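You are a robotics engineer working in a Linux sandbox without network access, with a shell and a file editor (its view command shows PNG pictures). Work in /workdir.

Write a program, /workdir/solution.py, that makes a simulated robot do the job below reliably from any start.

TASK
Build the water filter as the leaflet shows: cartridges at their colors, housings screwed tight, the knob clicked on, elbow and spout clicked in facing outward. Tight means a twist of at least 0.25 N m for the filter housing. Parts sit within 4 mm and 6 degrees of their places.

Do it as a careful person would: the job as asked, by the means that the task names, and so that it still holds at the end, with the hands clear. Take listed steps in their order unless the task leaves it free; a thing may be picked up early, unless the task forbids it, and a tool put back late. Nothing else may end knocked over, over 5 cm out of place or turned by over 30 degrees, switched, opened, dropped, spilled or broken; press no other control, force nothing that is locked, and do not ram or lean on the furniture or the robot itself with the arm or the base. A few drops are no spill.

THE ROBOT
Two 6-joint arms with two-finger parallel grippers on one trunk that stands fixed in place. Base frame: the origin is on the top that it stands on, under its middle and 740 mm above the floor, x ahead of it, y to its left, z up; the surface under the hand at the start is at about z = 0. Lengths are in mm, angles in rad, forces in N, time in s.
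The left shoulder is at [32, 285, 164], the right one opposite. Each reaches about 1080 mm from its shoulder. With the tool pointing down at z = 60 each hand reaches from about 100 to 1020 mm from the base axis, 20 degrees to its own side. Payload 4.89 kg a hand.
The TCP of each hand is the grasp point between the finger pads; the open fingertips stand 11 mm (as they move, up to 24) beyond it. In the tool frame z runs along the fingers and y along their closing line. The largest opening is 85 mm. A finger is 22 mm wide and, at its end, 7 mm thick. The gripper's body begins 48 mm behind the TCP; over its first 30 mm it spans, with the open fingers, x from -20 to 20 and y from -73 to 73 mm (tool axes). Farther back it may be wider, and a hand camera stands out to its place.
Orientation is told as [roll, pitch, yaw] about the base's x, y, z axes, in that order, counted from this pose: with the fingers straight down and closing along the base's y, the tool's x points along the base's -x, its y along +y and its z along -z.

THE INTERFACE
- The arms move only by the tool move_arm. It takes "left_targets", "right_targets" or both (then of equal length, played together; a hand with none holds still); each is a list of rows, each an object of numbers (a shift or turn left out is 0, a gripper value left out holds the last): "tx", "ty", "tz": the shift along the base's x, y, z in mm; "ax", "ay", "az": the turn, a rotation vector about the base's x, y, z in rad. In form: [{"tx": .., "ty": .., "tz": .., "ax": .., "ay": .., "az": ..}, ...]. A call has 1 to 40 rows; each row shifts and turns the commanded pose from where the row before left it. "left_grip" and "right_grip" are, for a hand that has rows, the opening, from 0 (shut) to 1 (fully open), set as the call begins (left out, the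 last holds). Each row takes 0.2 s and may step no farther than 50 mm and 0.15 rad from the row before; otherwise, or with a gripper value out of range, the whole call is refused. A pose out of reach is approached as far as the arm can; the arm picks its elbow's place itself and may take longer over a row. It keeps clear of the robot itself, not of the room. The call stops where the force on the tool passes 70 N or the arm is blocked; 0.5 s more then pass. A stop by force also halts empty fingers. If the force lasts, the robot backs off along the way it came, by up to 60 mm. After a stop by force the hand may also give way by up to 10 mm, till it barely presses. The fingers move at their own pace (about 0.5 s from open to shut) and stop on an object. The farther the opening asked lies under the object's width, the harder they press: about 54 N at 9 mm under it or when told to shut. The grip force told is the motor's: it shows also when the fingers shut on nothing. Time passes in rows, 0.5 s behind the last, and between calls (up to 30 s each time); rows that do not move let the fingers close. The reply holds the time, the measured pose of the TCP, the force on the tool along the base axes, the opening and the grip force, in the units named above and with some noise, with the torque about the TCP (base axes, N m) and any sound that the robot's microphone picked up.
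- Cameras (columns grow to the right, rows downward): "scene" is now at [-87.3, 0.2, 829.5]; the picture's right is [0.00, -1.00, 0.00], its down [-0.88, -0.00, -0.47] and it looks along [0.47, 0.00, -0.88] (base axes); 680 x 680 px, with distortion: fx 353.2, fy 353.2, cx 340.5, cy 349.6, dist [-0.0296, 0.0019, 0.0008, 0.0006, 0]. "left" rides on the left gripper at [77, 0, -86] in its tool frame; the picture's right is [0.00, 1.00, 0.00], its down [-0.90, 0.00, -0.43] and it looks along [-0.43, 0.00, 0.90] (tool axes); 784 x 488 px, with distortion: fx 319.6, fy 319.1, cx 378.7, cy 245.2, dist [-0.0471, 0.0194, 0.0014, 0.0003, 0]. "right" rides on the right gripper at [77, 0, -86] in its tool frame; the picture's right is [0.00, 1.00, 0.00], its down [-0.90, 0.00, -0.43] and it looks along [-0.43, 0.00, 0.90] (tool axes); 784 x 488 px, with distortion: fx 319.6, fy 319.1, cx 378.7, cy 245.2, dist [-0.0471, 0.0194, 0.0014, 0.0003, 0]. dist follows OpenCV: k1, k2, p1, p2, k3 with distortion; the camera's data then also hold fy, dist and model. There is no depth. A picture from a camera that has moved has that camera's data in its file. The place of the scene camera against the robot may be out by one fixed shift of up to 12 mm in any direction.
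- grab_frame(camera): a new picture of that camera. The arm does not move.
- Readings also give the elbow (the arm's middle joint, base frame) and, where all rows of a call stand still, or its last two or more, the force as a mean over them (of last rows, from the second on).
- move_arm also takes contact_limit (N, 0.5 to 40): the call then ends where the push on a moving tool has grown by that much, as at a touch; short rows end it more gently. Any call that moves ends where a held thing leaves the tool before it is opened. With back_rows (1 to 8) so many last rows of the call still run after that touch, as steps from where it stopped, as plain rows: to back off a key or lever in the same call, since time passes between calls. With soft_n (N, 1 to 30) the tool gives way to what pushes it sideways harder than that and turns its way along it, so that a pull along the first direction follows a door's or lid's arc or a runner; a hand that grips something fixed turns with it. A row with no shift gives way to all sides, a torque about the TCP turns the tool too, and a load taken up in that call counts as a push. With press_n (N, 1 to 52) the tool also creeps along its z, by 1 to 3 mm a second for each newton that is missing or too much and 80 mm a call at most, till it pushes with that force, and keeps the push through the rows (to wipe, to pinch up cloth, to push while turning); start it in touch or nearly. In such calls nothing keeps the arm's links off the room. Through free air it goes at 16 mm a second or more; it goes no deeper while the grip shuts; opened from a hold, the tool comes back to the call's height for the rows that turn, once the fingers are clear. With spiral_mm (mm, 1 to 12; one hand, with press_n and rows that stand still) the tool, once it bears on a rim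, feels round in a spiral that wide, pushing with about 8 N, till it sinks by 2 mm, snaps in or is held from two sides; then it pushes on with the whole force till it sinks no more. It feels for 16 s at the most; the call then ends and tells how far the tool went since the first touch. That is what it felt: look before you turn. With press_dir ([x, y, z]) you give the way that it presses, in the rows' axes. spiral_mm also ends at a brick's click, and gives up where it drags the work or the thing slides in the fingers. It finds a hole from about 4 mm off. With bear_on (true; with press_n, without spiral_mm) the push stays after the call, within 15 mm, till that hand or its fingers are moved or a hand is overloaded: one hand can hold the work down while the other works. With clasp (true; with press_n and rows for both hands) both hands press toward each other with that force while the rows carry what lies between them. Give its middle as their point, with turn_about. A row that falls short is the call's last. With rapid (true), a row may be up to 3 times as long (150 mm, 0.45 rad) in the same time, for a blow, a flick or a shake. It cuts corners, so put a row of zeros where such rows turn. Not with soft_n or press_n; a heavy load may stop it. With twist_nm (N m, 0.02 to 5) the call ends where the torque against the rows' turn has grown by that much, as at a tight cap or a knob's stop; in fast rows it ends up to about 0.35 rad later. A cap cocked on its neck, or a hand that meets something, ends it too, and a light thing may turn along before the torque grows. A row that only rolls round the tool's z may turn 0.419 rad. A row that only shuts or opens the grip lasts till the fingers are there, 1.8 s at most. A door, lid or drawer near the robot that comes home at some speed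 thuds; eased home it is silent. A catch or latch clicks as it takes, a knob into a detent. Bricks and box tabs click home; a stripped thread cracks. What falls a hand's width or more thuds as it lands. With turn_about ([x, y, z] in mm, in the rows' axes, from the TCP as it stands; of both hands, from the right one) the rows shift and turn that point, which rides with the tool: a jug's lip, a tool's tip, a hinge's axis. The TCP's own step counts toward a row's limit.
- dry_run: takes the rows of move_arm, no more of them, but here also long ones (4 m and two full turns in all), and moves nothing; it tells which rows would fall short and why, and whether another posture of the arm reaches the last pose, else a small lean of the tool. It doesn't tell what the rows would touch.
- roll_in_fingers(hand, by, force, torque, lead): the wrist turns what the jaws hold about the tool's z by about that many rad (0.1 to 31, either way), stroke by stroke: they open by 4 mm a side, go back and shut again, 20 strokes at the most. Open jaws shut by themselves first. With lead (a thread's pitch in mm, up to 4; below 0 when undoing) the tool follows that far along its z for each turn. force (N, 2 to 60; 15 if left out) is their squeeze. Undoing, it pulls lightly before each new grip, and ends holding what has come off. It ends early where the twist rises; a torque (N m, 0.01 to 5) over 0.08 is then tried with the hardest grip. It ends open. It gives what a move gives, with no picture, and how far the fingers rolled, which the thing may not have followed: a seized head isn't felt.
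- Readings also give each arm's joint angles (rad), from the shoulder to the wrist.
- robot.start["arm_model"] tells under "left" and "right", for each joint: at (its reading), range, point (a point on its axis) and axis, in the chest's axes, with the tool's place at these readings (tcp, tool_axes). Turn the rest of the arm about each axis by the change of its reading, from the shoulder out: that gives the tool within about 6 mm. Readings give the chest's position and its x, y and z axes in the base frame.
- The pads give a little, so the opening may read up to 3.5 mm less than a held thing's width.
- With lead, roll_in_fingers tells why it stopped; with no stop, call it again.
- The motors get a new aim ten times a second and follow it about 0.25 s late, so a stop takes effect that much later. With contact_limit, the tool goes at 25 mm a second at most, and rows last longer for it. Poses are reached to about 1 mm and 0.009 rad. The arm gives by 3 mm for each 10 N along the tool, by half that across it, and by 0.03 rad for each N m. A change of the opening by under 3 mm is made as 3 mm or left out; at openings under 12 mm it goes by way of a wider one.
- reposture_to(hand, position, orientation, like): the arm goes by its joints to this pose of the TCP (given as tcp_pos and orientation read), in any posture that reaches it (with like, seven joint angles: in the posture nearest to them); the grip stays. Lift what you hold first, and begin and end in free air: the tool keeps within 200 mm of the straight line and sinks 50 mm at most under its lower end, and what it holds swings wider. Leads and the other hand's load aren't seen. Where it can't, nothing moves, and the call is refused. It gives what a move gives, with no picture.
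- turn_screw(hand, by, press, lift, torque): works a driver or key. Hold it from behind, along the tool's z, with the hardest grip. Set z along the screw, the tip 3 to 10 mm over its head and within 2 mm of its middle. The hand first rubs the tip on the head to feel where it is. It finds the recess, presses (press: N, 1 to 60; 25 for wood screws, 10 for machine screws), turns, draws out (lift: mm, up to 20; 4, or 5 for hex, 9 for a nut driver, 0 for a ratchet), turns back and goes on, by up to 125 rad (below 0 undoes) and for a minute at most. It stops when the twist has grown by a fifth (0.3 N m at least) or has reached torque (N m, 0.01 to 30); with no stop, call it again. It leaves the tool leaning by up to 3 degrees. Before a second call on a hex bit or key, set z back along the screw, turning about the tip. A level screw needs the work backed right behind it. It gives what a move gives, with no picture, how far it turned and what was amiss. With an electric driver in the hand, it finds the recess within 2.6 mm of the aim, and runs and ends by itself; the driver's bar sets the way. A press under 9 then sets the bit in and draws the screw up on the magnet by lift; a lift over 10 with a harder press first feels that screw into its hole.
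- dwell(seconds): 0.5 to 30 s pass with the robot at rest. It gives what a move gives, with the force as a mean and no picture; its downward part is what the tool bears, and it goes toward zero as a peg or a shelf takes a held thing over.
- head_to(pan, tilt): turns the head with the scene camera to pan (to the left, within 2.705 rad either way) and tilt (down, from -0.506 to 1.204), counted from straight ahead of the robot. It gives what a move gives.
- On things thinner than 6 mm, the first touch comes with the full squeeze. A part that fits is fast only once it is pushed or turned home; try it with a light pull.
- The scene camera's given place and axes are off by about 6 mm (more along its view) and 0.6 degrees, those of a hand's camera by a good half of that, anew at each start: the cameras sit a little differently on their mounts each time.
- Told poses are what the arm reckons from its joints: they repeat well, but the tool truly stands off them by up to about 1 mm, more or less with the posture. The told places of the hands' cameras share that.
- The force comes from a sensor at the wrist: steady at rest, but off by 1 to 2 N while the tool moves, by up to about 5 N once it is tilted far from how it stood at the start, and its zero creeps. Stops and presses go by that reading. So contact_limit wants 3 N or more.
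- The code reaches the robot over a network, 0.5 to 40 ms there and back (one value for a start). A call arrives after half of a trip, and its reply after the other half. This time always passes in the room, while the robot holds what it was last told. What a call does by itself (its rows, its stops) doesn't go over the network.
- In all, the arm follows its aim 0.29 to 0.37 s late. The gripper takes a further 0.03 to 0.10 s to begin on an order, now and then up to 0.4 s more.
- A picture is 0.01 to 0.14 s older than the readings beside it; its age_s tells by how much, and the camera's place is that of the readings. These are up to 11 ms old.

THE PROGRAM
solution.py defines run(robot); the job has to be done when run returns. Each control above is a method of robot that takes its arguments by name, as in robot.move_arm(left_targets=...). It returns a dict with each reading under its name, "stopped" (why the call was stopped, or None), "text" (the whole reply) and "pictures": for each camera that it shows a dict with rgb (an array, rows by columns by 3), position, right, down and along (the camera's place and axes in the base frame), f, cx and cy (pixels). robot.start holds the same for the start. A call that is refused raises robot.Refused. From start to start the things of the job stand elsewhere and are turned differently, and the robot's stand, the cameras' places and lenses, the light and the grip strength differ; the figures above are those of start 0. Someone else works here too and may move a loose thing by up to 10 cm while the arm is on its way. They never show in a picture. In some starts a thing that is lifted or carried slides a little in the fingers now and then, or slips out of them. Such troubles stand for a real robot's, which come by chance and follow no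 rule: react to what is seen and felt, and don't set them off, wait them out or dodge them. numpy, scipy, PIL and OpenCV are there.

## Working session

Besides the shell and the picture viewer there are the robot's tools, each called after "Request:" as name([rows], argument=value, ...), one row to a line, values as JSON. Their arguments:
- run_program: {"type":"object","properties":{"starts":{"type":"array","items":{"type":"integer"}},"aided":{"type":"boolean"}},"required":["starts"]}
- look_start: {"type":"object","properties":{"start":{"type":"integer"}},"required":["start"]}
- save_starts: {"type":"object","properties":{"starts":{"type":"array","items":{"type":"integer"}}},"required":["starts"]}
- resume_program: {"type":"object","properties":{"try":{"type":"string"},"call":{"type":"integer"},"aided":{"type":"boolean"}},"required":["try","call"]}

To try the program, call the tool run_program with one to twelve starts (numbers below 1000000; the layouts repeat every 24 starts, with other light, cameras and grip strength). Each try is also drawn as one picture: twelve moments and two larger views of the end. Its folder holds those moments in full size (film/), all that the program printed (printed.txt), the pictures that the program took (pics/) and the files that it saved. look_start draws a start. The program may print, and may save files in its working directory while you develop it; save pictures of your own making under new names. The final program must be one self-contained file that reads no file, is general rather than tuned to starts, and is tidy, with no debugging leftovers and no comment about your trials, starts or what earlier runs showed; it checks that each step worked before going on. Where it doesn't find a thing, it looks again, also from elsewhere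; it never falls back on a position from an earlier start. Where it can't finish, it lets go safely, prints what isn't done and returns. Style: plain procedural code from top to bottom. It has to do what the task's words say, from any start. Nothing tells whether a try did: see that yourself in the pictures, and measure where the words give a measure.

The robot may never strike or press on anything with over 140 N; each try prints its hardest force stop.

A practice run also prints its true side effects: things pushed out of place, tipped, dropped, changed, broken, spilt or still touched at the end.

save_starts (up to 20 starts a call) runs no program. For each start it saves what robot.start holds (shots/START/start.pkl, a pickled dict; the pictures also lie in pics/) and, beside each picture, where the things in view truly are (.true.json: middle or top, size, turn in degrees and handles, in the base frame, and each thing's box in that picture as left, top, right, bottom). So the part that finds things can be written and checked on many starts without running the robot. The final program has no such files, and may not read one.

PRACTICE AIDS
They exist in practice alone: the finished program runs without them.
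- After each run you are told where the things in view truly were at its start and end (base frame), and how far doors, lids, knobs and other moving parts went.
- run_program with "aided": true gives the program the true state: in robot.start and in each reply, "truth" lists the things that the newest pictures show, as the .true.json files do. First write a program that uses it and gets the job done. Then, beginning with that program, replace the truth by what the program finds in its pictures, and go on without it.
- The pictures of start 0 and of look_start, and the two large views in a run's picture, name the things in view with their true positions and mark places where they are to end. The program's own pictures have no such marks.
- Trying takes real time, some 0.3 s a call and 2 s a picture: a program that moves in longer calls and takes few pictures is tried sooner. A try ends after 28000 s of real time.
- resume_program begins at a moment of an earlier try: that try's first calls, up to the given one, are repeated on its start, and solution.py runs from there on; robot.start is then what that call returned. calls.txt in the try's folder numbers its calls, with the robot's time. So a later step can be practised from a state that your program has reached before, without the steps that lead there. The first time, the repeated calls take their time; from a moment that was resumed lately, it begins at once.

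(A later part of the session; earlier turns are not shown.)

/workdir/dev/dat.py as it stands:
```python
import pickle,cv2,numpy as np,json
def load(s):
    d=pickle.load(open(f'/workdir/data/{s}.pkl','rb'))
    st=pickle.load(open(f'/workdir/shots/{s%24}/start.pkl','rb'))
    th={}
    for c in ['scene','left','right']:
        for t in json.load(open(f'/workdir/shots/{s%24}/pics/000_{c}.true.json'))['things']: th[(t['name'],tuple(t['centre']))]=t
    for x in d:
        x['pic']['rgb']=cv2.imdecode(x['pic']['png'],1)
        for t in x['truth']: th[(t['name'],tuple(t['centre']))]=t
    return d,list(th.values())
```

```bash
cd /workdir; cat src/55_search.py
```

```text
# ---------------------------------------------------------------- pictures and their colours

# Colours as log(red / green), log(blue / green) and log(green), counted from the table's: middles and spreads.
TABLE_SPREAD = np.array([0.04, 0.06, 0.4])
COLOURS = {"white": ((0.17, 0.10, 0.35), (0.05, 0.06, 0.25)), "grey": ((0.14, 0.16, -0.35), (0.05, 0.06, 0.22)),
           "black": ((0.13, 0.10, -1.2), (0.07, 0.09, 0.3)), "metal": ((0.2, 0.05, 0.0), (0.06, 0.08, 0.6)),
           "paper": ((0.17, 0.10, 0.0), (0.06, 0.08, 0.6)), "blue": ((-0.32, 0.57, -0.4), (0.12, 0.12, 0.5)),
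           "clear": ((-0.03, 0.19, -0.38), (0.06, 0.06, 0.4)), "green": ((-0.43, -0.35, -0.3), (0.11, 0.11, 0.5)),
           "wood": ((0.35, -0.24, -0.1), (0.07, 0.09, 0.5)), "red": ((0.85, -0.08, -0.6), (0.2, 0.12, 0.5))}


def read_picture(job, camera, data):
    """A camera's picture without distortion, with its told pose and the robot as it stood."""
    lens = np.array([[data["f"], 0, data["cx"]], [0, data["fy"], data["cy"]], [0, 0, 1]])
    size = data["rgb"].shape[1::-1]
    maps = cv2.initUndistortRectifyMap(lens, np.asarray(data["dist"], float), None, lens, size, cv2.CV_32FC1)
    rgb = cv2.remap(data["rgb"], *maps, cv2.INTER_CUBIC, borderMode=cv2.BORDER_REPLICATE).astype(np.float32)
    axes = Rotation.from_matrix(np.array([data["right"], data["down"], data["along"]]).T)
    spheres = [MAST[:-6], [(0, 0, 10, 68)]]
    for hand in SIDE:
        arm = arm_spheres(hand, joints_now(job, hand))
        in_hand = np.vstack([PALM[:5], finger_spheres(job["reading"][hand + "_gripper_width"])])
        spheres += [arm[:35], spheres_in(tool_now(job, hand), in_hand)] if hand == camera else [arm]
    picture = dict(camera=camera, told=pose(data["position"], axes.as_rotvec()), focus=np.diag(lens)[:2],
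                   centre=lens[:2, 2], smooth=cv2.GaussianBlur(rgb, (0, 0), 0.7), robot=np.vstack(spheres))
    mask_robot(job, picture)
    rate_colours(job, picture)
    return picture


def covered_by(picture, outlines, margin):
    """The pixels inside outlines, each the hull of points given in the camera's frame."""
    covered = np.zeros(picture["smooth"].shape[:2], np.uint8)
    for points in outlines:
        points = points[points[:, 2] > 20]
        if len(points) > 2:
            cv2.fillConvexPoly(covered, cv2.convexHull(pixels_of(picture, points).round().astype(np.int32)), 1)
    return cv2.dilate(covered, np.ones((2 * margin + 1,) * 2, np.uint8)) > 0


def mask_robot(job, picture):
    """Marks the pixels that the robot leaves free."""
    centres = carried(inverse(camera_pose(job, picture)), picture["robot"][:, :3])
    first = unit(np.cross(centres, (0, 1, 0)))
    angles = circle(12)[:, None]
    around = np.cos(angles) * first[:, None] + np.sin(angles) * np.cross(unit(centres), first)[:, None]
    free = ~covered_by(picture, centres[:, None] + 1.04 * picture["robot"][:, 3, None, None] * around, 3)
    picture["free"] = np.pad(free[3:-3, 3:-3], 3)


def table_grid(low, high, step):
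    return np.stack(np.meshgrid(np.arange(low[0], high[0], step), np.arange(low[1], high[1], step), 0.0), -1)[:, :, 0]


def pixels_at(job, picture, points):
    return pixels_of(picture, carried(inverse(camera_pose(job, picture)), points))


def rate_colours(job, picture):
    """Rates each pixel for each colour, from -100 (it is the table) to 100 (it has that colour)."""
    logs = np.log(picture["smooth"] + 6)
    logs = np.dstack([logs[..., 0] - logs[..., 1], logs[..., 2] - logs[..., 1], logs[..., 1]])
    tint = job["tints"].get(picture["camera"])
    if tint is None:
        pixels = pixels_at(job, picture, table_grid((100, -480), (520, 480), 8).reshape(-1, 3))
        tints = value_at(logs, pixels[value_at(picture["free"], pixels)])[:, :2]
        tint = np.median(tints[tints.sum(axis=1) < np.percentile(tints.sum(axis=1), 55)], axis=0)
    for _ in range(3):
        is_table = picture["free"] & (length(logs[..., :2] - tint) < 0.06)
        tint = (logs[is_table][:, :2].sum(axis=0) + 5000 * tint) / (is_table.sum() + 5000)
    job["tints"].setdefault(picture["camera"], tint)
    usual = (logs[is_table][:, 2].sum() + 4.6) / (is_table.sum() + 1)
    weight, light = (cv2.blur(cv2.blur(np.float32(image), (75, 75)), (75, 75)) for image in (is_table, is_table * logs[..., 2]))
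    logs -= np.dstack([np.broadcast_to(tint, weight.shape + (2,)), (light + 0.01 * usual) / (weight + 0.01)])

    def likeness(middle, deviation):
        return np.exp(-0.5 * np.sum(np.square((logs - np.float32(middle)) / np.float32(deviation)), axis=2))

    # Metal mirrors the table, but unevenly.
    table, anything = likeness(0, TABLE_SPREAD), 0.03
    uneven = np.sqrt(np.abs(cv2.blur(logs[..., 2] ** 2, (5, 5)) - cv2.blur(logs[..., 2], (5, 5)) ** 2))
    glint = np.clip((uneven - 2 * np.median(uneven[::4, ::4]) - 0.02) / 0.06, 0, 1) * (logs[..., 2] > -0.3)
    rates = []
    for name, colour in COLOURS.items():
        like = likeness(*colour) + (2 * glint * table if name == "metal" else 0)
        rates.append((100 * (like - table - anything / 2) / (like + table + anything)).astype(np.int8))
    picture["rates"], picture["table"] = np.dstack(rates), table > 0.1


def find_table(job, picture):
    """The corners of the table top, low and high, from its colour in the scene camera's picture."""
    grid = table_grid((100, -1000), (1000, 1000), 5)
    pixels = pixels_at(job, picture, grid)
    green = value_at(picture["table"] & picture["free"], pixels)
    across = grid[green.mean(axis=1) > 0.3, 0, 1]
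    along = grid[0, green.mean(axis=0) > 0.2, 0]
    if len(across) < 100 or len(along) < 60:
        raise RuntimeError("the table is not seen")
    return np.array([0, across.min()]), np.array([along.max(), across.max()])


# ---------------------------------------------------------------- finding things by their colours

def colour_numbers(names):
    return np.array([list(COLOURS).index(name) for name in names])


def open_pixels(job, picture, known):
    """The free pixels that look down on the table and show none of the known things, but maybe what lies on them."""
    camera = inverse(camera_pose(job, picture))
    table = carried(camera, table_grid(job["table"][0] + 20, job["table"][1] - 15, 10).reshape(-1, 3))
    mask = picture["free"] & covered_by(picture, [table], 0)
    for thing in known:
        own = {solid["colour"] for solid in SHAPES[thing["kind"]]}
        for colour in {solid["colour"] for solid in thing["solids"]}:
            solids = [solid for solid in thing["solids"] if solid["colour"] == colour]
            covered = covered_by(picture, [carried(camera @ thing["pose"], corners_of(solid)) for solid in solids], 3)
            # The leaflet is printed in all colours.
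            if own != {"paper"}:
                rates = picture["rates"][covered][:, colour_numbers(own | {colour})]
                covered[covered] = picture["table"][covered] | (rates.max(axis=1) > -30)
            mask &= ~covered
    return mask


def probes_of(solids):
    """Some hundred points on a thing's skin, with their normals and the numbers of their colours."""
    step = min(17.0, np.sqrt(len(skin(solids, 8)[0]) * 64 / (400 if len(solids) > 8 else 150)))
    points, normals, colours = skin(solids, step)
    return points, normals * step ** 2, colour_numbers(colours)


def support(job, views, probes, poses):
    """For each pose: the area that shows the thing's colours less that which does not, and the area seen.

    Each view is a picture with a mask of the pixels that count.
    """
    points, normals, colours = probes
    gain, seen = np.zeros((2, len(poses)))
    for picture, mask in views:
        frames = np.float32(inverse(camera_pose(job, picture)) @ poses)
        shown = carried(frames, points).astype(np.float32)
        facing = -np.sum(normals.astype(np.float32) @ np.swapaxes(frames[:, :3, :3], 1, 2) * unit(shown), axis=2)
        pixels = pixels_of(picture, shown)
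        weights = np.maximum(facing, 0) * value_at(mask, pixels) * np.minimum(300 / np.maximum(shown[..., 2], 1), 2)
        gain += np.sum(weights * value_at(picture["rates"], pixels, colours), axis=1) / 100
        seen += weights.sum(axis=1)
    return gain, seen


def scattered(frame, axes, play, count):
    """Random poses that differ from one by up to about play along and about the axes of a frame."""
    random = np.random.default_rng(3)
    twists = random.normal(size=(count, 6)) * play * random.uniform(0.1, 1.3, (count, 1))
    return axes @ pose(twists[:, :3], twists[:, 3:]) @ inverse(axes) @ frame


def breed(score, thing, poses, play, axes, count):
    """Breeds the pose with the best score from the given ones, by ever smaller changes of about play."""
    random = np.random.default_rng(1)
    for share in 1, 0.7, 0.5, 0.3, 0.2, 0.1:
        poses = poses[np.argsort(-score(poses))[:int(2 + 20 * share)]]
        parents = random.choice(poses, count)
        twists = random.normal(size=(count, 6)) * play * share
        pivots = pose(carried(parents, middle_of(thing["solids"]))[:, 0]) if axes is None else axes
        poses = np.concatenate([poses, pivots @ pose(twists[:, :3], twists[:, 3:]) @ inverse(pivots) @ parents])
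    return poses[np.argmax(score(poses))]


def best_pose(job, views, thing, poses, play, axes=None, count=400):
    """The pose near the given ones that a thing's colours support best."""
    probes = probes_of(thing["solids"])
    return breed(lambda poses: support(job, views, probes, poses)[0], thing, poses, play, axes, count)


def best_outline(job, picture, thing, play, axes, count=8000):
    """The pose, within about play of a thing's own, in which its outline runs best along the picture's edges."""
    across, down = (cv2.Sobel(picture["smooth"], cv2.CV_32F, *order) / 8 for order in ((1, 0), (0, 1)))
    grain = cv2.GaussianBlur(np.dstack([np.sum(a * b, axis=2) for a, b in ((across, across), (down, down), (across, down))]), (0, 0), 1.3)
    grain = (grain[..., 1] - grain[..., 0] + 2j * grain[..., 2]) / (grain[..., 0] + grain[..., 1] + 12) * picture["free"]
    camera = camera_pose(job, picture)
    eye = (inverse(thing["pose"]) @ camera)[:3, 3]
    points, directions = outline(thing["solids"], eye, 6 * length(eye) / picture["focus"][0])
    seen = ~hidden_by([thing], carried(thing["pose"], points), camera[:3, 3])

    def score(poses):
        pixels, further = (pixels_of(picture, carried(inverse(camera) @ poses, (points + ahead * directions)[seen])) for ahead in (0, 0.1))
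        return np.real(value_at(grain, pixels) * (unit(further - pixels) @ (1, 1j)) ** 2).sum(axis=1)

    return breed(score, thing, scattered(thing["pose"], axes, play, count), play / 4, axes, 400)


def on_deck_or_table(spots, known):
    """Points on the table, raised to the deck where the base is."""
    bases = [thing for thing in known if thing["kind"] == "base"]
    return spots + np.outer(gaps_to(bases, np.insert(spots + 15 * UP, 3, 0, axis=1)) < 0, DECK * UP)


def likely_poses(job, views, thing, known):
    """Resting poses in which some point of a thing lies on a spot of its colour."""
    random, count = np.random.default_rng(2), 50000
    points, _, colours = probes_of(thing["solids"])
    ways, anchors = random.choice(RESTING[thing["kind"]], count), random.integers(len(points), size=count)
    ways[:, :2, 3] -= np.einsum("nij,nj->ni", ways[:, :2], np.insert(points[anchors], 3, 1, axis=1))
    spots = on_deck_or_table(np.insert(random.uniform(*job["table"], (count, 2)), 2, 0, axis=1), known)
    tops = spots + np.einsum("nij,nj->ni", ways[:, :3], np.insert(points[anchors], 3, 1, axis=1))
    gain = np.zeros(count)
    for picture, mask in views:
        pixels = pixels_at(job, picture, tops)
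        gain += value_at(mask, pixels) * value_at(picture["rates"], pixels, colours[anchors])
    best = np.argsort(-gain * random.uniform(0.5, 1, count))[:200]
    return np.concatenate([pose(spots[best]) @ spin(angle + random.uniform(0, 0.4, 200)) @ ways[best] for angle in circle(16)])


def quality(job, views, thing):
    """How well a thing's colours show where it is thought to be, from -1 to 1, and the area seen."""
    gain, seen = support(job, views, probes_of(thing["solids"]), thing["pose"][None])
    return gain[0] / (seen[0] + 1), seen[0]


def best_by_edges(job, pictures, choices, known):
    """Fits things in different poses to the edges, and gives the one whose outline meets them best."""
    gains = []
    for thing in choices:
        fit_outline(job, pictures, thing, ANY_WAY if thing["leans"] else ON_TABLE, reaches=(6, 4, 2), others=known)
        met, count = np.sum([fit_outline(job, [picture], dict(thing), ON_TABLE, reaches=(3, 2), others=known)
                             for picture in pictures], axis=(0, 2))
        gains.append(met - (0.38 if thing["leans"] else 0.3) * count)
    return choices[np.argmax(gains)]


def turned_round(thing):
    pivot = pose(centre_of(thing))
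    return dict(thing, pose=pivot @ spin(np.pi) @ inverse(pivot) @ thing["pose"])


def end_for_end(thing):
    middle = pose(middle_of(thing["solids"]))
    return dict(thing, pose=thing["pose"] @ middle @ pitch(np.pi) @ inverse(middle))


def knob_by_its_hole(job, pictures, knob):
    """The knob with its foot at the end that shows a dark hole."""
    spots, votes = np.c_[np.cos(circle(8)), np.sin(circle(8)), np.zeros(8)], []
    for choice in knob, end_for_end(knob):
        votes.append(0.0)
        for picture in pictures:
            eye = (inverse(choice["pose"]) @ camera_pose(job, picture))[:3, 3]
            inner, outer = (pixels_at(job, picture, carried(choice["pose"], radius * spots)) for radius in (1.5, 7.5))
            if unit(eye)[2] < -0.3 and value_at(picture["free"], outer).all():
                contrast = np.log(np.median(value_at(picture["smooth"], outer)) / (value_at(picture["smooth"], inner).mean() + 1))
                log("   hole", len(votes), round(unit(eye)[2], 2), round(length(eye)), round(contrast, 2))
                votes[-1] -= (contrast - 0.2) * unit(eye)[2] / length(eye) ** 2
    return end_for_end(knob) if votes[1] > votes[0] else knob


def best_of_look_alikes(job, pictures, thing, known):
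    """Tells a thing's pose from those that look much the same: the other way round, or off by a cartridge's band."""
    choices = [thing]
    if thing["kind"] == "knob":
        return knob_by_its_hole(job, pictures, thing)
    if thing["kind"] in ("base", "housing"):
        choices.append(end_for_end(thing) if thing["leans"] else turned_round(thing))
    elif thing["kind"] in CARTRIDGES and abs(thing["pose"][2, 2]) < 0.7:
        choices += [dict(thing, pose=backed(thing["pose"], shift)) for shift in (-6.5, 6.5)]
    return best_by_edges(job, pictures, choices, known) if choices[1:] else thing


def ways_to_rest(job, views, thing, play, known):
    """The thing in each way that it could rest about where it is."""
    body = middle_of([max(thing["solids"], key=lambda solid: np.prod(solid["high"] - solid["low"]))])
    spot = on_deck_or_table(carried(thing["pose"], body) * (1, 1, 0), known)[0]
    choices = []
    for level, way in itertools.product({0, spot[2]}, RESTING[thing["kind"]]):
        poses = pose((*spot[:2], level)) @ spin(circle(36)) @ shifted(way, carried(way, body)[0] * (-1, -1, 0))
        choices.append(dict(thing, pose=best_pose(job, views, thing, poses, play, count=150), leans=level > 0))
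    return choices


def stands_for(job, kind, known):
    """Where the foot of a part may stand other than on the table: in the holder or, if it is the next part, at its site."""
    feet = [other["pose"] @ pose(hole) for other in known for hole in HOLES if (kind, other["kind"]) == ("spout", "holder")]
    return feet + [job["base"]["pose"] @ pose(site + (SEATS[kind][2] + 2,))
                   for next_kind, site in STEPS[len(job["parts"]):][:1] if next_kind == kind]


def leaning(job, views, thing):
    """The thing in the pose of any tilt and height, near its own, that its colours support best."""
    poses = scattered(thing["pose"], pose(centre_of(thing)), LEANING_PLAY, 3000)
    return dict(thing, pose=best_pose(job, views, thing, poses, LEANING_PLAY / 4), leans=True)


def heights_of(thing):
    """The least, the mean and the greatest height of a thing's skin."""
    heights = carried(thing["pose"], skin(thing["solids"], 4)[0])[:, 2]
    return np.array([heights.min(), heights.mean(), heights.max()])


def best_views(job, views, thing, count):
    return sorted(views, key=lambda view: -quality(job, [view], thing)[1])[:count]


def find_thing(job, pictures, thing, known):
    """Searches the table for a thing like this, beside the known ones. None if there is none."""
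    views = [(picture, open_pixels(job, picture, known)) for picture in pictures]
    kind, probes = thing["kind"], probes_of(thing["solids"])
    play = np.array([0.08, 0.08, 0, 0, 0, 0]) * length(np.subtract(*bounds(thing["solids"]))) + (0, 0, 0, 0, 0, 0.15)
    poses = [*likely_poses(job, views, thing, known), *(other["pose"] for other in things_like(job, kind))]
    thing = dict(thing, pose=best_pose(job, views, thing, np.array(poses), play))
    choices = ways_to_rest(job, views, thing, play / 2, known)
    for foot in stands_for(job, kind, known):
        choices.append(dict(thing, pose=best_pose(job, views, thing, foot @ spin(circle(72)), play / 10, count=100)))
    gains = support(job, views, probes, np.array([choice["pose"] for choice in choices]))[0]
    if gains.max() <= 0:
        return None
    views = best_views(job, views, choices[np.argmax(gains)], 5)
    choices = [choices[i] for i in np.argsort(-gains) if gains[i] > 0.7 * gains.max()]

    # Colours tell the ways of resting apart only roughly, so edges decide. A part may also lean on something.
    pictures = [picture for picture, _ in views]
    thing = best_by_edges(job, pictures, choices, known)
    if kind in GRIPS and len(pictures) > 2:
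        choices = [thing, dict(thing, leans=True)] + [leaning(job, views, choice) for choice in choices[:2]]
        best = best_by_edges(job, pictures, choices, known)
        if np.abs(heights_of(best) - heights_of(thing)).max() > 3.5:
            thing = best
    thing = best_of_look_alikes(job, pictures, thing, known)
    log("  found", thing["kind"], thing["leans"], centre_of(thing), quality(job, views, thing), edge_share(job, pictures, dict(thing), ON_TABLE, known))
    fairest = sorted(views, key=lambda view: -np.prod(quality(job, [view], thing)))[:3]
    return thing if quality(job, fairest, thing)[0] > 0.1 else None
```

```bash
cd /workdir; cat dev/d3.py dev/rp.py dev/load.py dev/vlib.py dev/ed.py; ls runs | tail -20; for s in 47 37; do echo == $s; grep -v truth runs/047_start$s/log.txt | tail -70 | cut -c1-170; done
```

```text
exec(open('/workdir/dev/rp.py').read())
ims=[]
for a in sys.argv[1:]:
    run,kind=a.split(':');F=frames(run);R=list(F.values())[0]['run']
    n=max(int(f.split('job')[-1][:-4]) for f in glob.glob(R+'/job*.pkl'));job=pickle.load(open(R+'/job%d.pkl'%n,'rb'))
    ts=[t for t in things_like(job,kind)];t=sorted(ts,key=lambda t:(not t['leans'],not t['handled']))[0]
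    C=[c for c in F if n-60<c<=n and F[c]['camera']!='scene'];P=[]
    for c in C: job['reading']=F[c]['before'];P.append(pic_at(job,F[c]))
    p,m=best_views(job,[(p,p['free']) for p in P],t,1)[0];ims.append(drawn(job,p,[t],2,(520,400),others=job['things']))
sheet(ims,3)
exec(open('/workdir/dev/vlib.py').read())
import os,copy
def frames(run):
    run=sorted(glob.glob('/workdir/runs/%s*'%run))[0];F=[]
    with open(run+'/frames.pkl','rb') as f:
        while True:
            try: x=pickle.load(f)
            except EOFError: break
            x['run']=run;F.append(x)
    names=sorted((int(n.split('_')[0]),n) for n in os.listdir(run+'/pics') if n.endswith('.png') and not n.startswith('000'))
    for x,(i,n) in zip(F,names): x['file']=run+'/pics/'+n;assert x['camera'] in n,(x['call'],n)
    return {x['call']:x for x in F}
RECAL=pickle.load(open('/workdir/view/mounts.pkl','rb'))
def job_at(x):
    job=fakejob();job.update(copy.deepcopy(x['job']));job['reading']=x['before']
    job['things']=[job['base'] if k=='base' else new_thing(k,p) for k,p in x['things'] if k!='unseen']
    set_parts(job,job['parts']);job['mounts']=copy.deepcopy(RECAL.get(x['run'],job['mounts']))
    for u in job['held'].values():
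        if u: u['solids']=SHAPES[u['kind']]
    job['table']=np.array([0,-600.]),np.array([740,600.])
    return job
def pic_at(job,x):
    return read_picture(job,x['camera'],dict(x['pic'],rgb=cv2.imread(x['file'])[:,:,::-1].copy()))
def look_at(F,c):
    x=F[c];job=job_at(x);P=[pic_at(job,x)]
    if c+1 in F: P.append(pic_at(job,F[c+1]))
    h=x['camera'];held=job['held'].get(h)
    if held is not None: held['pose']=tool_now(job,h)@held['in hand']
    return job,P,h,held
def truth_of(x,name): return [t for t in x['truth'] or [] if name in t['name']]
import glob,sys,pickle
for _f in sorted(glob.glob('/workdir/src/*.py')): exec(compile(open(_f).read(),_f,'exec'))
np.set_printoptions(precision=2, suppress=True, linewidth=170)
D=np.radians
def log(*a): pass
exec(open('/workdir/dev/load.py').read())
sys.path.insert(0,'/workdir/dev')
from dat import load
import time
KIND={'water filter base':'base','seal ring':'ring','white filter cartridge':'white cartridge','black filter cartridge':'black cartridge','green filter cartridge':'green cartridge','filter housing':'housing','inlet elbow':'elbow','flow knob':'knob','filter spout':'spout','water filter leaflet':'leaflet','spout holder':'holder','seal rest':'rest'}
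def fakejob():
    job=dict(things=[],walls=[],opening=dict(left=85,right=85),held=dict(left=None,right=None),mounts={c:pose() for c in('scene','left','right')},tints={})
    job['self margin']=10;job['misses']=[];job['parts']=[];job['surveys']=0
    return job
def pics_of(job,d):
    out=[]
    for x in d:
        job['reading']=x['before'];p=read_picture(job,x['camera'],x['pic']);p['tag']=x['tag'];p['reading']=x['before'];out.append(p)
    return out
def truth_pose(t):
    k=KIND[t['name']];c=t['centre']
    if k=='leaflet': return pose(c[:2]+[0],(0,0,D(t['yaw'])))@pose((0,-96,4.7),(-.524,0,0))
    return pose(c[:2]+[t['foot_top_z'][0]],(0,0,D(t['yaw'])))
def drawn(job,p,things,scale=2,crop=None,mask=False,others=()):
    im=np.clip(p['smooth'][:,:,::-1]*1.3,0,255).astype(np.uint8)
    if mask: im[~p['free']]=im[~p['free']]//2+np.uint8([60,0,60])
    im=cv2.resize(im,None,fx=scale,fy=scale,interpolation=cv2.INTER_CUBIC);U=[]
    for t in things:
        P,q,n,w=match_outline(job,p,t,[o for o in others if o is not t],2)
        u=pixels_of(p,carried(inverse(camera_pose(job,p))@t['pose'],P));r=((u-q)*n).sum(1);U.append(u)
        for a,b,c in zip(u,r,w): cv2.circle(im,tuple((((a+.5)*scale-.5)*16).astype(int).tolist()),14,(255,80,0) if c<.2 else (0,255,0) if abs(b)<.6 else (0,0,255),-1,cv2.LINE_AA,4)
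    if crop:
        U=np.vstack(U);c=((U.min(0)+U.max(0))/2*scale).astype(int) if len(U) else np.array([0,0])
        im=cv2.getRectSubPix(im,crop,(float(c[0]),float(c[1])))
    return im
def sheet(ims,cols,name='a'):
    H=max(i.shape[0] for i in ims);W=max(i.shape[1] for i in ims)
    ims=[cv2.copyMakeBorder(i,0,H-i.shape[0],0,W-i.shape[1],0) for i in ims]
    while len(ims)%cols: ims.append(np.zeros_like(ims[0]))
    cv2.imwrite('/workdir/view/'+name+'.png',np.vstack([np.hstack(ims[i:i+cols]) for i in range(0,len(ims),cols)]))
def sub(f, a, b):
    f='/workdir/src/'+[n for n in __import__('os').listdir('/workdir/src') if n.startswith(f)][0]
    s=open(f).read(); assert s.count(a)==1,(f,a,s.count(a))
    open(f,'w').write(s.replace(a,b))
def redef(f, name, new):
    import re
    f='/workdir/src/'+[n for n in __import__('os').listdir('/workdir/src') if n.startswith(f)][0]
    s=open(f).read(); a=s.index('def %s('%name); m=re.compile(r'\n\n\n(?=\S)').search(s,a); b=m.start() if m else len(s.rstrip('\n'))
    open(f,'w').write(s[:a]+new.strip('\n')+s[b:])
045_start58
045_start60
045_start62
045_start65
046_start29
046_start36
046_start37
046_start38
046_start39
046_start40
046_start41
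046_start43
047_start26
047_start35
047_start37
047_start44
047_start45
047_start46
047_start47
047_start56
== 47
1556   feel [-0.77 -0.19  0.46] [0.3, -0.2, -1.7] 
1557   feel [-0.57 -0.49  0.66] [-0.1, 0.0, -1.3] 
1559   still base [278.27  39.94  75.96] 0.52 0.69 1.1
1559   still leaflet [580.    88.15 133.37] 0.89 0.74 2.4
1559   still holder [ 446.73 -245.85   10.89] 0.91 0.66 3.4
1559   still rest [ 251.22 -275.      5.78] 0.93 0.61 4.3
1559   still spout [198.17 -84.31  10.05] 0.77 0.48 0.4
1574   still base [277.94  41.04  75.96] 0.38 0.56 2.0
1574   still leaflet [578.3   87.79 133.37] 0.87 0.79 4.1
1574   still holder [ 448.78 -248.56   10.89] 0.87 0.85 2.9
1574   still rest [ 252.54 -279.12    5.78] 0.89 0.87 4.1
1574   still spout [198.36 -84.57  10.05] 0.67 0.47 1.4
1574    hole 1 -0.31 968 -0.09
1574   found knob False [443.47  14.08  13.  ] (np.float64(0.520977402379664), np.float64(669.3210773468018)) 0.23076306689869275
1581   still base [279.98  40.96  75.94] 0.29 0.53 2.2
1581   still leaflet [581.45  89.15 133.37] 0.86 0.9 1.8
1581   still holder [ 447.56 -245.92   10.88] 0.88 0.7 0.2
1581   still rest [ 251.66 -275.12    5.79] 0.89 0.82 0.1
1581   still spout [199.21 -82.41  10.06] 0.57 0.37 0.3
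1581    hole 1 -0.47 963 -0.3
1581   found knob False [438.54  12.18  13.  ] (np.float64(0.6630625721730795), np.float64(2335.9408378601074)) 0.26967537320893387
1581 survey [] [('knob', array([443.,  14.,  13.]), np.float64(0.0), False)]
1581 == step 10 knob 3420.5
1581 TROUBLE there is no way to take the knob | None [444.2  14.9 241.2]
1584   still base [278.    39.85  75.94] 0.52 0.69 1.2
1584   still leaflet [579.88  88.19 133.39] 0.89 0.75 2.4
1584   still holder [ 447.43 -246.08   10.88] 0.91 0.66 2.8
1584   still rest [ 251.54 -275.16    5.8 ] 0.93 0.61 4.0
1584   still spout [199.43 -82.62  10.06] 0.76 0.47 2.7
1584   still knob [438.54  12.18  13.  ] -0.26 0.57 4.3
1597   still base [277.93  41.05  75.94] 0.5 0.67 1.3
1597   still leaflet [578.22  87.82 133.4 ] 0.85 0.83 4.1
1597   still holder [ 448.84 -248.54   10.88] 0.86 0.84 3.5
1597   still rest [ 252.52 -279.09    5.8 ] 0.92 0.71 3.9
1597   still spout [199.   -84.32  10.06] 0.68 0.42 3.0
1597   still knob [437.37  11.24  13.  ] 0.6 0.43 9.0
1597 survey [] []
1597 == step 10 knob 3477.4
1597 TROUBLE there is no way to take the knob | None [420.4 -87.  230.1]
1600   still base [279.24  41.42  75.93] 0.52 0.68 1.3
1600   still leaflet [581.52  88.89 133.4 ] 0.89 0.75 4.0
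1600   still holder [ 447.52 -245.32   10.88] 0.91 0.66 3.4
1600   still rest [ 252.19 -275.21    5.8 ] 0.93 0.61 3.8
1600   still spout [198.99 -82.09  10.05] 0.78 0.48 1.9
1600   still knob [436.87  12.09  13.  ] -0.53 0.64 2.4
1613   still base [277.92  41.12  75.93] 0.39 0.57 1.1
1613   still leaflet [578.35  87.83 133.41] 0.88 0.75 3.7
1613   still holder [ 448.78 -248.5    10.88] 0.9 0.79 3.5
1613   still rest [ 252.52 -279.04    5.8 ] 0.93 0.64 4.4
1613   still spout [198.58 -84.53  10.05] 0.77 0.51 0.4
1613   still knob [437.15  10.99  13.  ] 0.63 0.4 5.1
1613 survey [] []
1613 == step 10 knob 3527.6
1613 TROUBLE there is no way to take the knob | None [420.2 252.4 230.2]
1616   still base [278.97  41.55  75.95] 0.52 0.69 1.1
1616   still leaflet [581.37  88.62 133.42] 0.89 0.75 3.9
1616   still holder [ 447.16 -245.38   10.85] 0.91 0.66 3.6
1616   still rest [ 252.39 -274.61    5.8 ] 0.93 0.61 4.5
1616   still spout [198.5  -84.36  10.05] 0.76 0.43 1.0
1616   still knob [438.05  13.05  13.  ] -0.04 0.5 5.4
1616   found knob False [424.46  15.28  13.  ] (np.float64(-0.5996611367795049), np.float64(12.526815414428711)) 0.3497672271728516
1629   still base [277.96  41.06  75.95] 0.39 0.56 1.0
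1629   still leaflet [578.23  87.75 133.42] 0.85 0.85 3.8
1629   still holder [ 448.82 -248.53   10.85] 0.9 0.81 4.3
1629   still rest [ 252.54 -279.1     5.8 ] 0.91 0.76 4.6
1629   still spout [197.85 -84.34  10.05] 0.52 0.36 1.6
1629   still knob [438.05  13.05  13.  ] 0.76 0.5 0.9
1629 survey [] []
1629 == step 10 knob 3579.0
1629 TROUBLE there is no way to take the knob | None [419.9 -87.3 229.8]
== 37
 308   still rest [ 296.66 -486.36    5.68] 0.69 0.78 0.1
 308   still housing [435.74 277.14  27.11] 0.71 0.51 0.0
 308   still housing [331.15 197.97  26.93] 0.67 0.57 0.0
 308   still green cartridge [184.61 320.29  44.87] 0.22 0.65 7.3
 308   still black cartridge [190.26 228.31  44.72] 0.45 0.67 0.0
 308   still white cartridge [109.64  87.72  44.87] 0.11 0.54 1.9
 308   still ring [ 260.67 -410.78   14.47] 0.93 0.84 0.4
 308   still knob [ 373.47 -332.43   10.97] 0.66 0.58 12.2
 308   still housing [302.37 421.48  27.15] 0.71 0.35 0.0
 308   still spout [240.06  99.51   9.92] 0.65 0.49 0.0
 308   found ring True [ 307.27 -463.04   11.13] (np.float64(0.9195408782776612), np.float64(3492.7417602539062)) 0.6800094821883348
 308 survey [] [('ring', array([ 308., -463.,    9.]), np.float64(0.95), True)]
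 308 clear up ring
 308 fetch ring right [ 306.55 -463.42    8.77] lie [-0.  0. -1.] merit 7.8
 312   base 372 561.0 [-0.39  0.05 -0.24 -0.06  0.06  0.34]
 312   locate ring True 0.91 1176 0.71
 314   feel [2.29 0.88 8.24] [0.9, 0.1, 0.6] stopped in row 14 (right hand): the forc
 317 TROUBLE something is in the way to the ring | None [ 329.8 -444.2   29.5]
 319   feel [-0.33 -0.09 -0.1 ] [0.1, 0.4, -0.4] 
 321   still base [ 250.18 -145.23   39.81] 0.82 0.66 0.5
 321   still leaflet [558.17 -85.98 133.27] 0.89 0.79 0.1
 321   still holder [ 448.2  -444.67   10.94] 0.88 0.75 0.8
 321   still rest [ 296.58 -486.4     5.66] 0.61 0.83 1.0
 321   still housing [435.74 277.13  27.13] 0.68 0.56 2.8
 321   still housing [331.15 197.96  26.92] 0.81 0.7 2.2
 321   still green cartridge [184.6  320.29  44.87] 0.23 0.59 7.0
 321   still black cartridge [190.26 228.31  44.7 ] 0.54 0.73 7.3
 321   still white cartridge [109.65  87.71  44.85] 0.91 0.79 1.1
 321   still ring [ 260.27 -410.6    14.47] 0.89 0.61 1.7
 321   still knob [ 373.2  -332.52   10.96] 0.53 0.67 1.2
 321   still housing [302.36 421.46  27.14] 0.75 0.51 4.2
 321   still spout [240.07  99.51   9.93] 0.74 0.39 3.5
 321   found ring False [ 306.28 -461.1    14.5 ] (np.float64(0.5990117680854701), np.float64(225.2804412841797)) 0.4204670931841876
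 334   still base [ 249.85 -144.9    39.81] 0.69 0.71 0.1
 334   still leaflet [558.16 -85.82 133.27] 0.88 0.86 0.1
 334   still holder [ 447.67 -444.92   10.94] 0.86 0.65 1.7
 334   still rest [ 295.78 -486.98    5.66] 0.57 0.57 0.9
 334   still housing [437.98 279.1   27.13] 0.74 0.49 2.4
 334   still housing [332.56 199.87  26.92] 0.7 0.59 2.2
 334   still green cartridge [185.22 322.73  44.87] 0.27 0.53 2.7
 334   still black cartridge [191.08 229.35  44.7 ] 0.53 0.68 1.4
 334   still white cartridge [108.9   88.46  44.85] 0.19 0.52 2.7
 334   still ring [ 260.03 -412.33   14.47] 0.89 0.68 2.2
 334   still knob [ 372.05 -332.29   10.96] 0.54 0.51 6.2
 334   still housing [304.06 425.12  27.14] 0.7 0.41 4.1
 334   still spout [241.86 100.93   9.93] 0.64 0.52 3.3
 334   found ring True [ 307.12 -463.63    9.63] (np.float64(0.9120643716481356), np.float64(1804.8206634521484)) 0.6862247629571977
 341   still base [ 249.95 -144.84   39.79] 0.74 0.68 0.1
 341   still leaflet [558.23 -85.87 133.3 ] 0.88 0.84 0.0
 341   still holder [ 448.94 -444.48   10.92] 0.89 0.71 0.9
 341   still rest [ 296.66 -486.63    5.62] 0.66 0.69 0.1
 341   still housing [435.83 277.42  27.13] 0.74 0.49 0.0
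 341   still housing [331.05 198.15  26.93] 0.7 0.59 0.0
 341   still green cartridge [184.89 320.02  44.86] 0.29 0.52 9.1
 341   still black cartridge [190.76 227.98  44.68] 0.52 0.68 0.2
 341   still white cartridge [109.66  87.68  44.83] 0.19 0.52 3.5
 341   still ring [ 260.33 -410.98   14.47] 0.93 0.82 0.2
 341   still knob [ 373.35 -332.46   10.94] 0.58 0.5 2.2
 341   still housing [302.45 421.72  27.13] 0.7 0.41 0.0
 341   still spout [240.42  99.54   9.94] 0.64 0.52 0.0
 341   found ring True [ 307.37 -463.32   10.46] (np.float64(0.9203316306513523), np.float64(3617.534912109375)) 0.7177334918091629
 341 survey [] [('ring', array([ 307., -464.,   10.]), np.float64(0.96), True)]
 341 clear up ring
 341 fetch ring right [ 306.67 -463.7     8.09] lie [ 0.  0. -1.] merit 7.8
 345   base 411 637.0 [-0.09  0.32 -0.59  0.13 -0.92 -2.39]
 345   locate ring True 0.92 1199 0.7
 347   feel [2.61 0.64 7.21] [0.3, 0.4, 0.5] stopped in row 16 (right hand): the forc
 349   closed ring 0.0 41.6
 349 TROUBLE the fingers missed the ring | None [ 329.4 -443.9   29.4]
 351   feel [-0.05  0.11 -0.34] [0.1, 0.6, 0.3] 
```

```bash
cd /workdir; grep -n -E "TROUBLE|DROP|== step|fetch|survey|clear up|shift|count in" runs/047_start47/log.txt | cut -c1-190 | sed -n 1,90p
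```

```text
38:  33 survey [] []
39:  33 shift elbow 2.413769851233946
40:  33 fetch elbow right [ 506.1  -176.67   11.  ] lie [-1. -0. -0.] merit 7.8
46:  44 DROP elbow [483.7  17.9 105. ]
48:  45 TROUBLE the right arm was stopped on its way | None [440.1  88.5  92.7]
98:  68 survey [] [('elbow', array([469.,  -9.,   9.]), np.float64(-0.0), False)]
99:  68 shift elbow -inf
100:  68 fetch elbow right [459.17 -31.    10.97] lie [-1. -0. -0.] merit 7.5
110:  82 shift spout -inf
111:  82 fetch spout right [ 385.81 -331.92   14.75] lie [-1. -0. -0.] merit 8.3
121:  96 == step 0 elbow 296.0
122:  96 fetch elbow left [357.54 169.4   11.  ] lie [-0.72 -0.   -0.7 ] merit 6.2
156: 143 == step 1 ring 381.0
157: 143 fetch ring right [ 257.05 -274.58   12.01] lie [-0.  0. -1.] merit 8.5
180: 173 == step 2 ring 434.5
181: 173 fetch ring right [ 249.09 -189.73   12.06] lie [-0.  0. -1.] merit 8.3
211: 218 == step 3 ring 504.3
212: 218 fetch ring left [ 260.41 -359.9    12.  ] lie [-0.  0. -1.] merit 6.9
219: 231 DROP ring [244.3   0.  164.7]
220: 232 TROUBLE the left arm was stopped on its way | None [213.5  72.3 147.2]
273: 260 survey [] [('ring', array([257., -11.,  26.]), np.float64(0.4), True), ('spout', array([199., -82.,  10.]), np.float64(-0.08), False)]
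274: 260 clear up ring
275: 260 fetch ring right [258.83  -7.97  24.49] lie [ 0.   -0.93 -0.36] merit 7.4
338: 304 survey [] [('ring', array([ 390., -421.,    2.]), np.float64(1.0), False)]
339: 304 == step 3 ring 739.3
340: 304 fetch ring right [ 389.64 -421.07    0.03] lie [-0. -0. -1.] merit 9.7
363: 324 == step 4 white cartridge 787.2
364: 324 fetch white cartridge left [243.16 250.26  -0.04] lie [-0. -0. -1.] merit 8.1
383: 342 == step 5 black cartridge 829.8
384: 342 fetch black cartridge left [168.86 529.15  -0.1 ] lie [-0.84 -0.   -0.54] merit 5.7
403: 365 == step 6 green cartridge 881.3
404: 365 fetch green cartridge left [200.72 360.63  -0.04] lie [-0.34 -0.   -0.94] merit 8.0
423: 390 == step 7 housing 935.1
424: 390 fetch housing left [440.72 499.35  27.85] lie [-0.93 -0.   -0.36] merit 8.3
431: 400 DROP housing [388.8   1.3 295.6]
432: 401 TROUBLE the left arm was stopped on its way | None [361.9 -21.  285.6]
469: 426 survey [] [('housing', array([378.,  73.,  47.]), np.float64(-0.39), True)]
470: 426 clear up housing
471: 426 fetch housing left [350.16  27.52  67.9 ] lie [-0.97 -0.    0.23] merit 7.4
521: 466 survey [] [('housing', array([190., 328.,  27.]), np.float64(-0.01), False)]
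522: 466 == step 7 housing 1167.4
523: 466 fetch housing left [305.37 464.04  27.75] lie [-0.72 -0.   -0.7 ] merit 6.9
641: 595 TROUBLE the housing does not go into its place | None [360.6 -16.4 252.5]
686: 627 survey [] [('housing', array([ 400., -441.,   27.]), np.float64(-0.01), False)]
687: 627 == step 7 housing 1437.4
688: 627 fetch housing right [ 440.1  -481.34   27.93] lie [-0.99 -0.   -0.17] merit 8.6
840: 797 TROUBLE the housing does not go into its place | None [361.8 -16.6 249.1]
885: 829 survey [] [('housing', array([ 401., -443.,   27.]), np.float64(-0.01), False)]
886: 829 shift housing -inf
887: 829 fetch housing right [ 344.11 -443.2    27.91] lie [-1. -0. -0.] merit 8.6
901: 845 == step 7 housing 1770.1
902: 845 fetch housing right [ 580.23 -420.23   27.9 ] lie [-0.72 -0.   -0.7 ] merit 6.8
1013: 968 TROUBLE the housing does not go into its place | None [361.6 -15.  252.5]
1058:1000 survey [] [('housing', array([ 401., -440.,   27.]), np.float64(-0.01), False)]
1059:1000 == step 7 housing 2026.4
1060:1000 fetch housing right [ 360.2  -480.15   27.93] lie [-0.72 -0.   -0.7 ] merit 6.9
1165:1113 TROUBLE the housing does not go into its place | None [361.8 -13.9 252.9]
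1210:1146 survey [] [('housing', array([ 397., -439.,   57.]), np.float64(1.0), False)]
1211:1146 == step 7 housing 2284.7
1212:1146 fetch housing right [ 397.26 -439.44    0.01] lie [-0. -0. -1.] merit 8.6
1313:1283 == step 8 housing 2582.2
1314:1283 fetch housing left [424.14 279.64  27.83] lie [-0.99 -0.   -0.17] merit 8.1
1370:1375 == step 9 housing 2821.6
1371:1375 fetch housing right [230.02 368.25  27.82] lie [-0.93 -0.   -0.36] merit 6.1
1376:1382 TROUBLE something is in the way to the housing | None [154.7 293.3  49.2]
1410:1407 survey [] [('housing', array([190., 328.,  27.]), np.float64(-0.01), False)]
1411:1407 shift housing 4.9559126292735955
1412:1407 fetch housing right [229.13 368.93  27.82] lie [-0.97 -0.    0.23] merit 5.4
1426:1424 == step 9 housing 2969.2
1427:1424 fetch housing left [339.77 339.77  27.9 ] lie [-0.72  0.   -0.7 ] merit 6.6
1482:1514 == step 10 knob 3199.6
1483:1514 fetch knob right [ 312.69 -197.94    0.04] lie [ 0.  0. -1.] merit 8.0
1491:1524 DROP knob [406.9 112.7 405.3]
1493:1525 TROUBLE the right arm was stopped on its way | None [362.1 138.5 342.8]
1524:1549 survey [] [('knob', array([439.,  13.,  13.]), np.float64(0.0), False)]
1525:1549 == step 10 knob 3306.5
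1526:1549 fetch knob left [428.64   5.11  13.01] lie [-0.84 -0.   -0.54] merit 1.7
1531:1553 TROUBLE there is no way to take the knob | None [490.1  48.9 103.5]
1563:1581 survey [] [('knob', array([443.,  14.,  13.]), np.float64(0.0), False)]
1564:1581 == step 10 knob 3420.5
1565:1581 TROUBLE there is no way to take the knob | None [444.2  14.9 241.2]
1584:1597 survey [] []
1585:1597 == step 10 knob 3477.4
1586:1597 TROUBLE there is no way to take the knob | None [420.4 -87.  230.1]
1605:1613 survey [] []
1606:1613 == step 10 knob 3527.6
1607:1613 TROUBLE there is no way to take the knob | None [420.2 252.4 230.2]
1627:1629 survey [] []
1628:1629 == step 10 knob 3579.0
1629:1629 TROUBLE there is no way to take the knob | None [419.9 -87.3 229.8]
```

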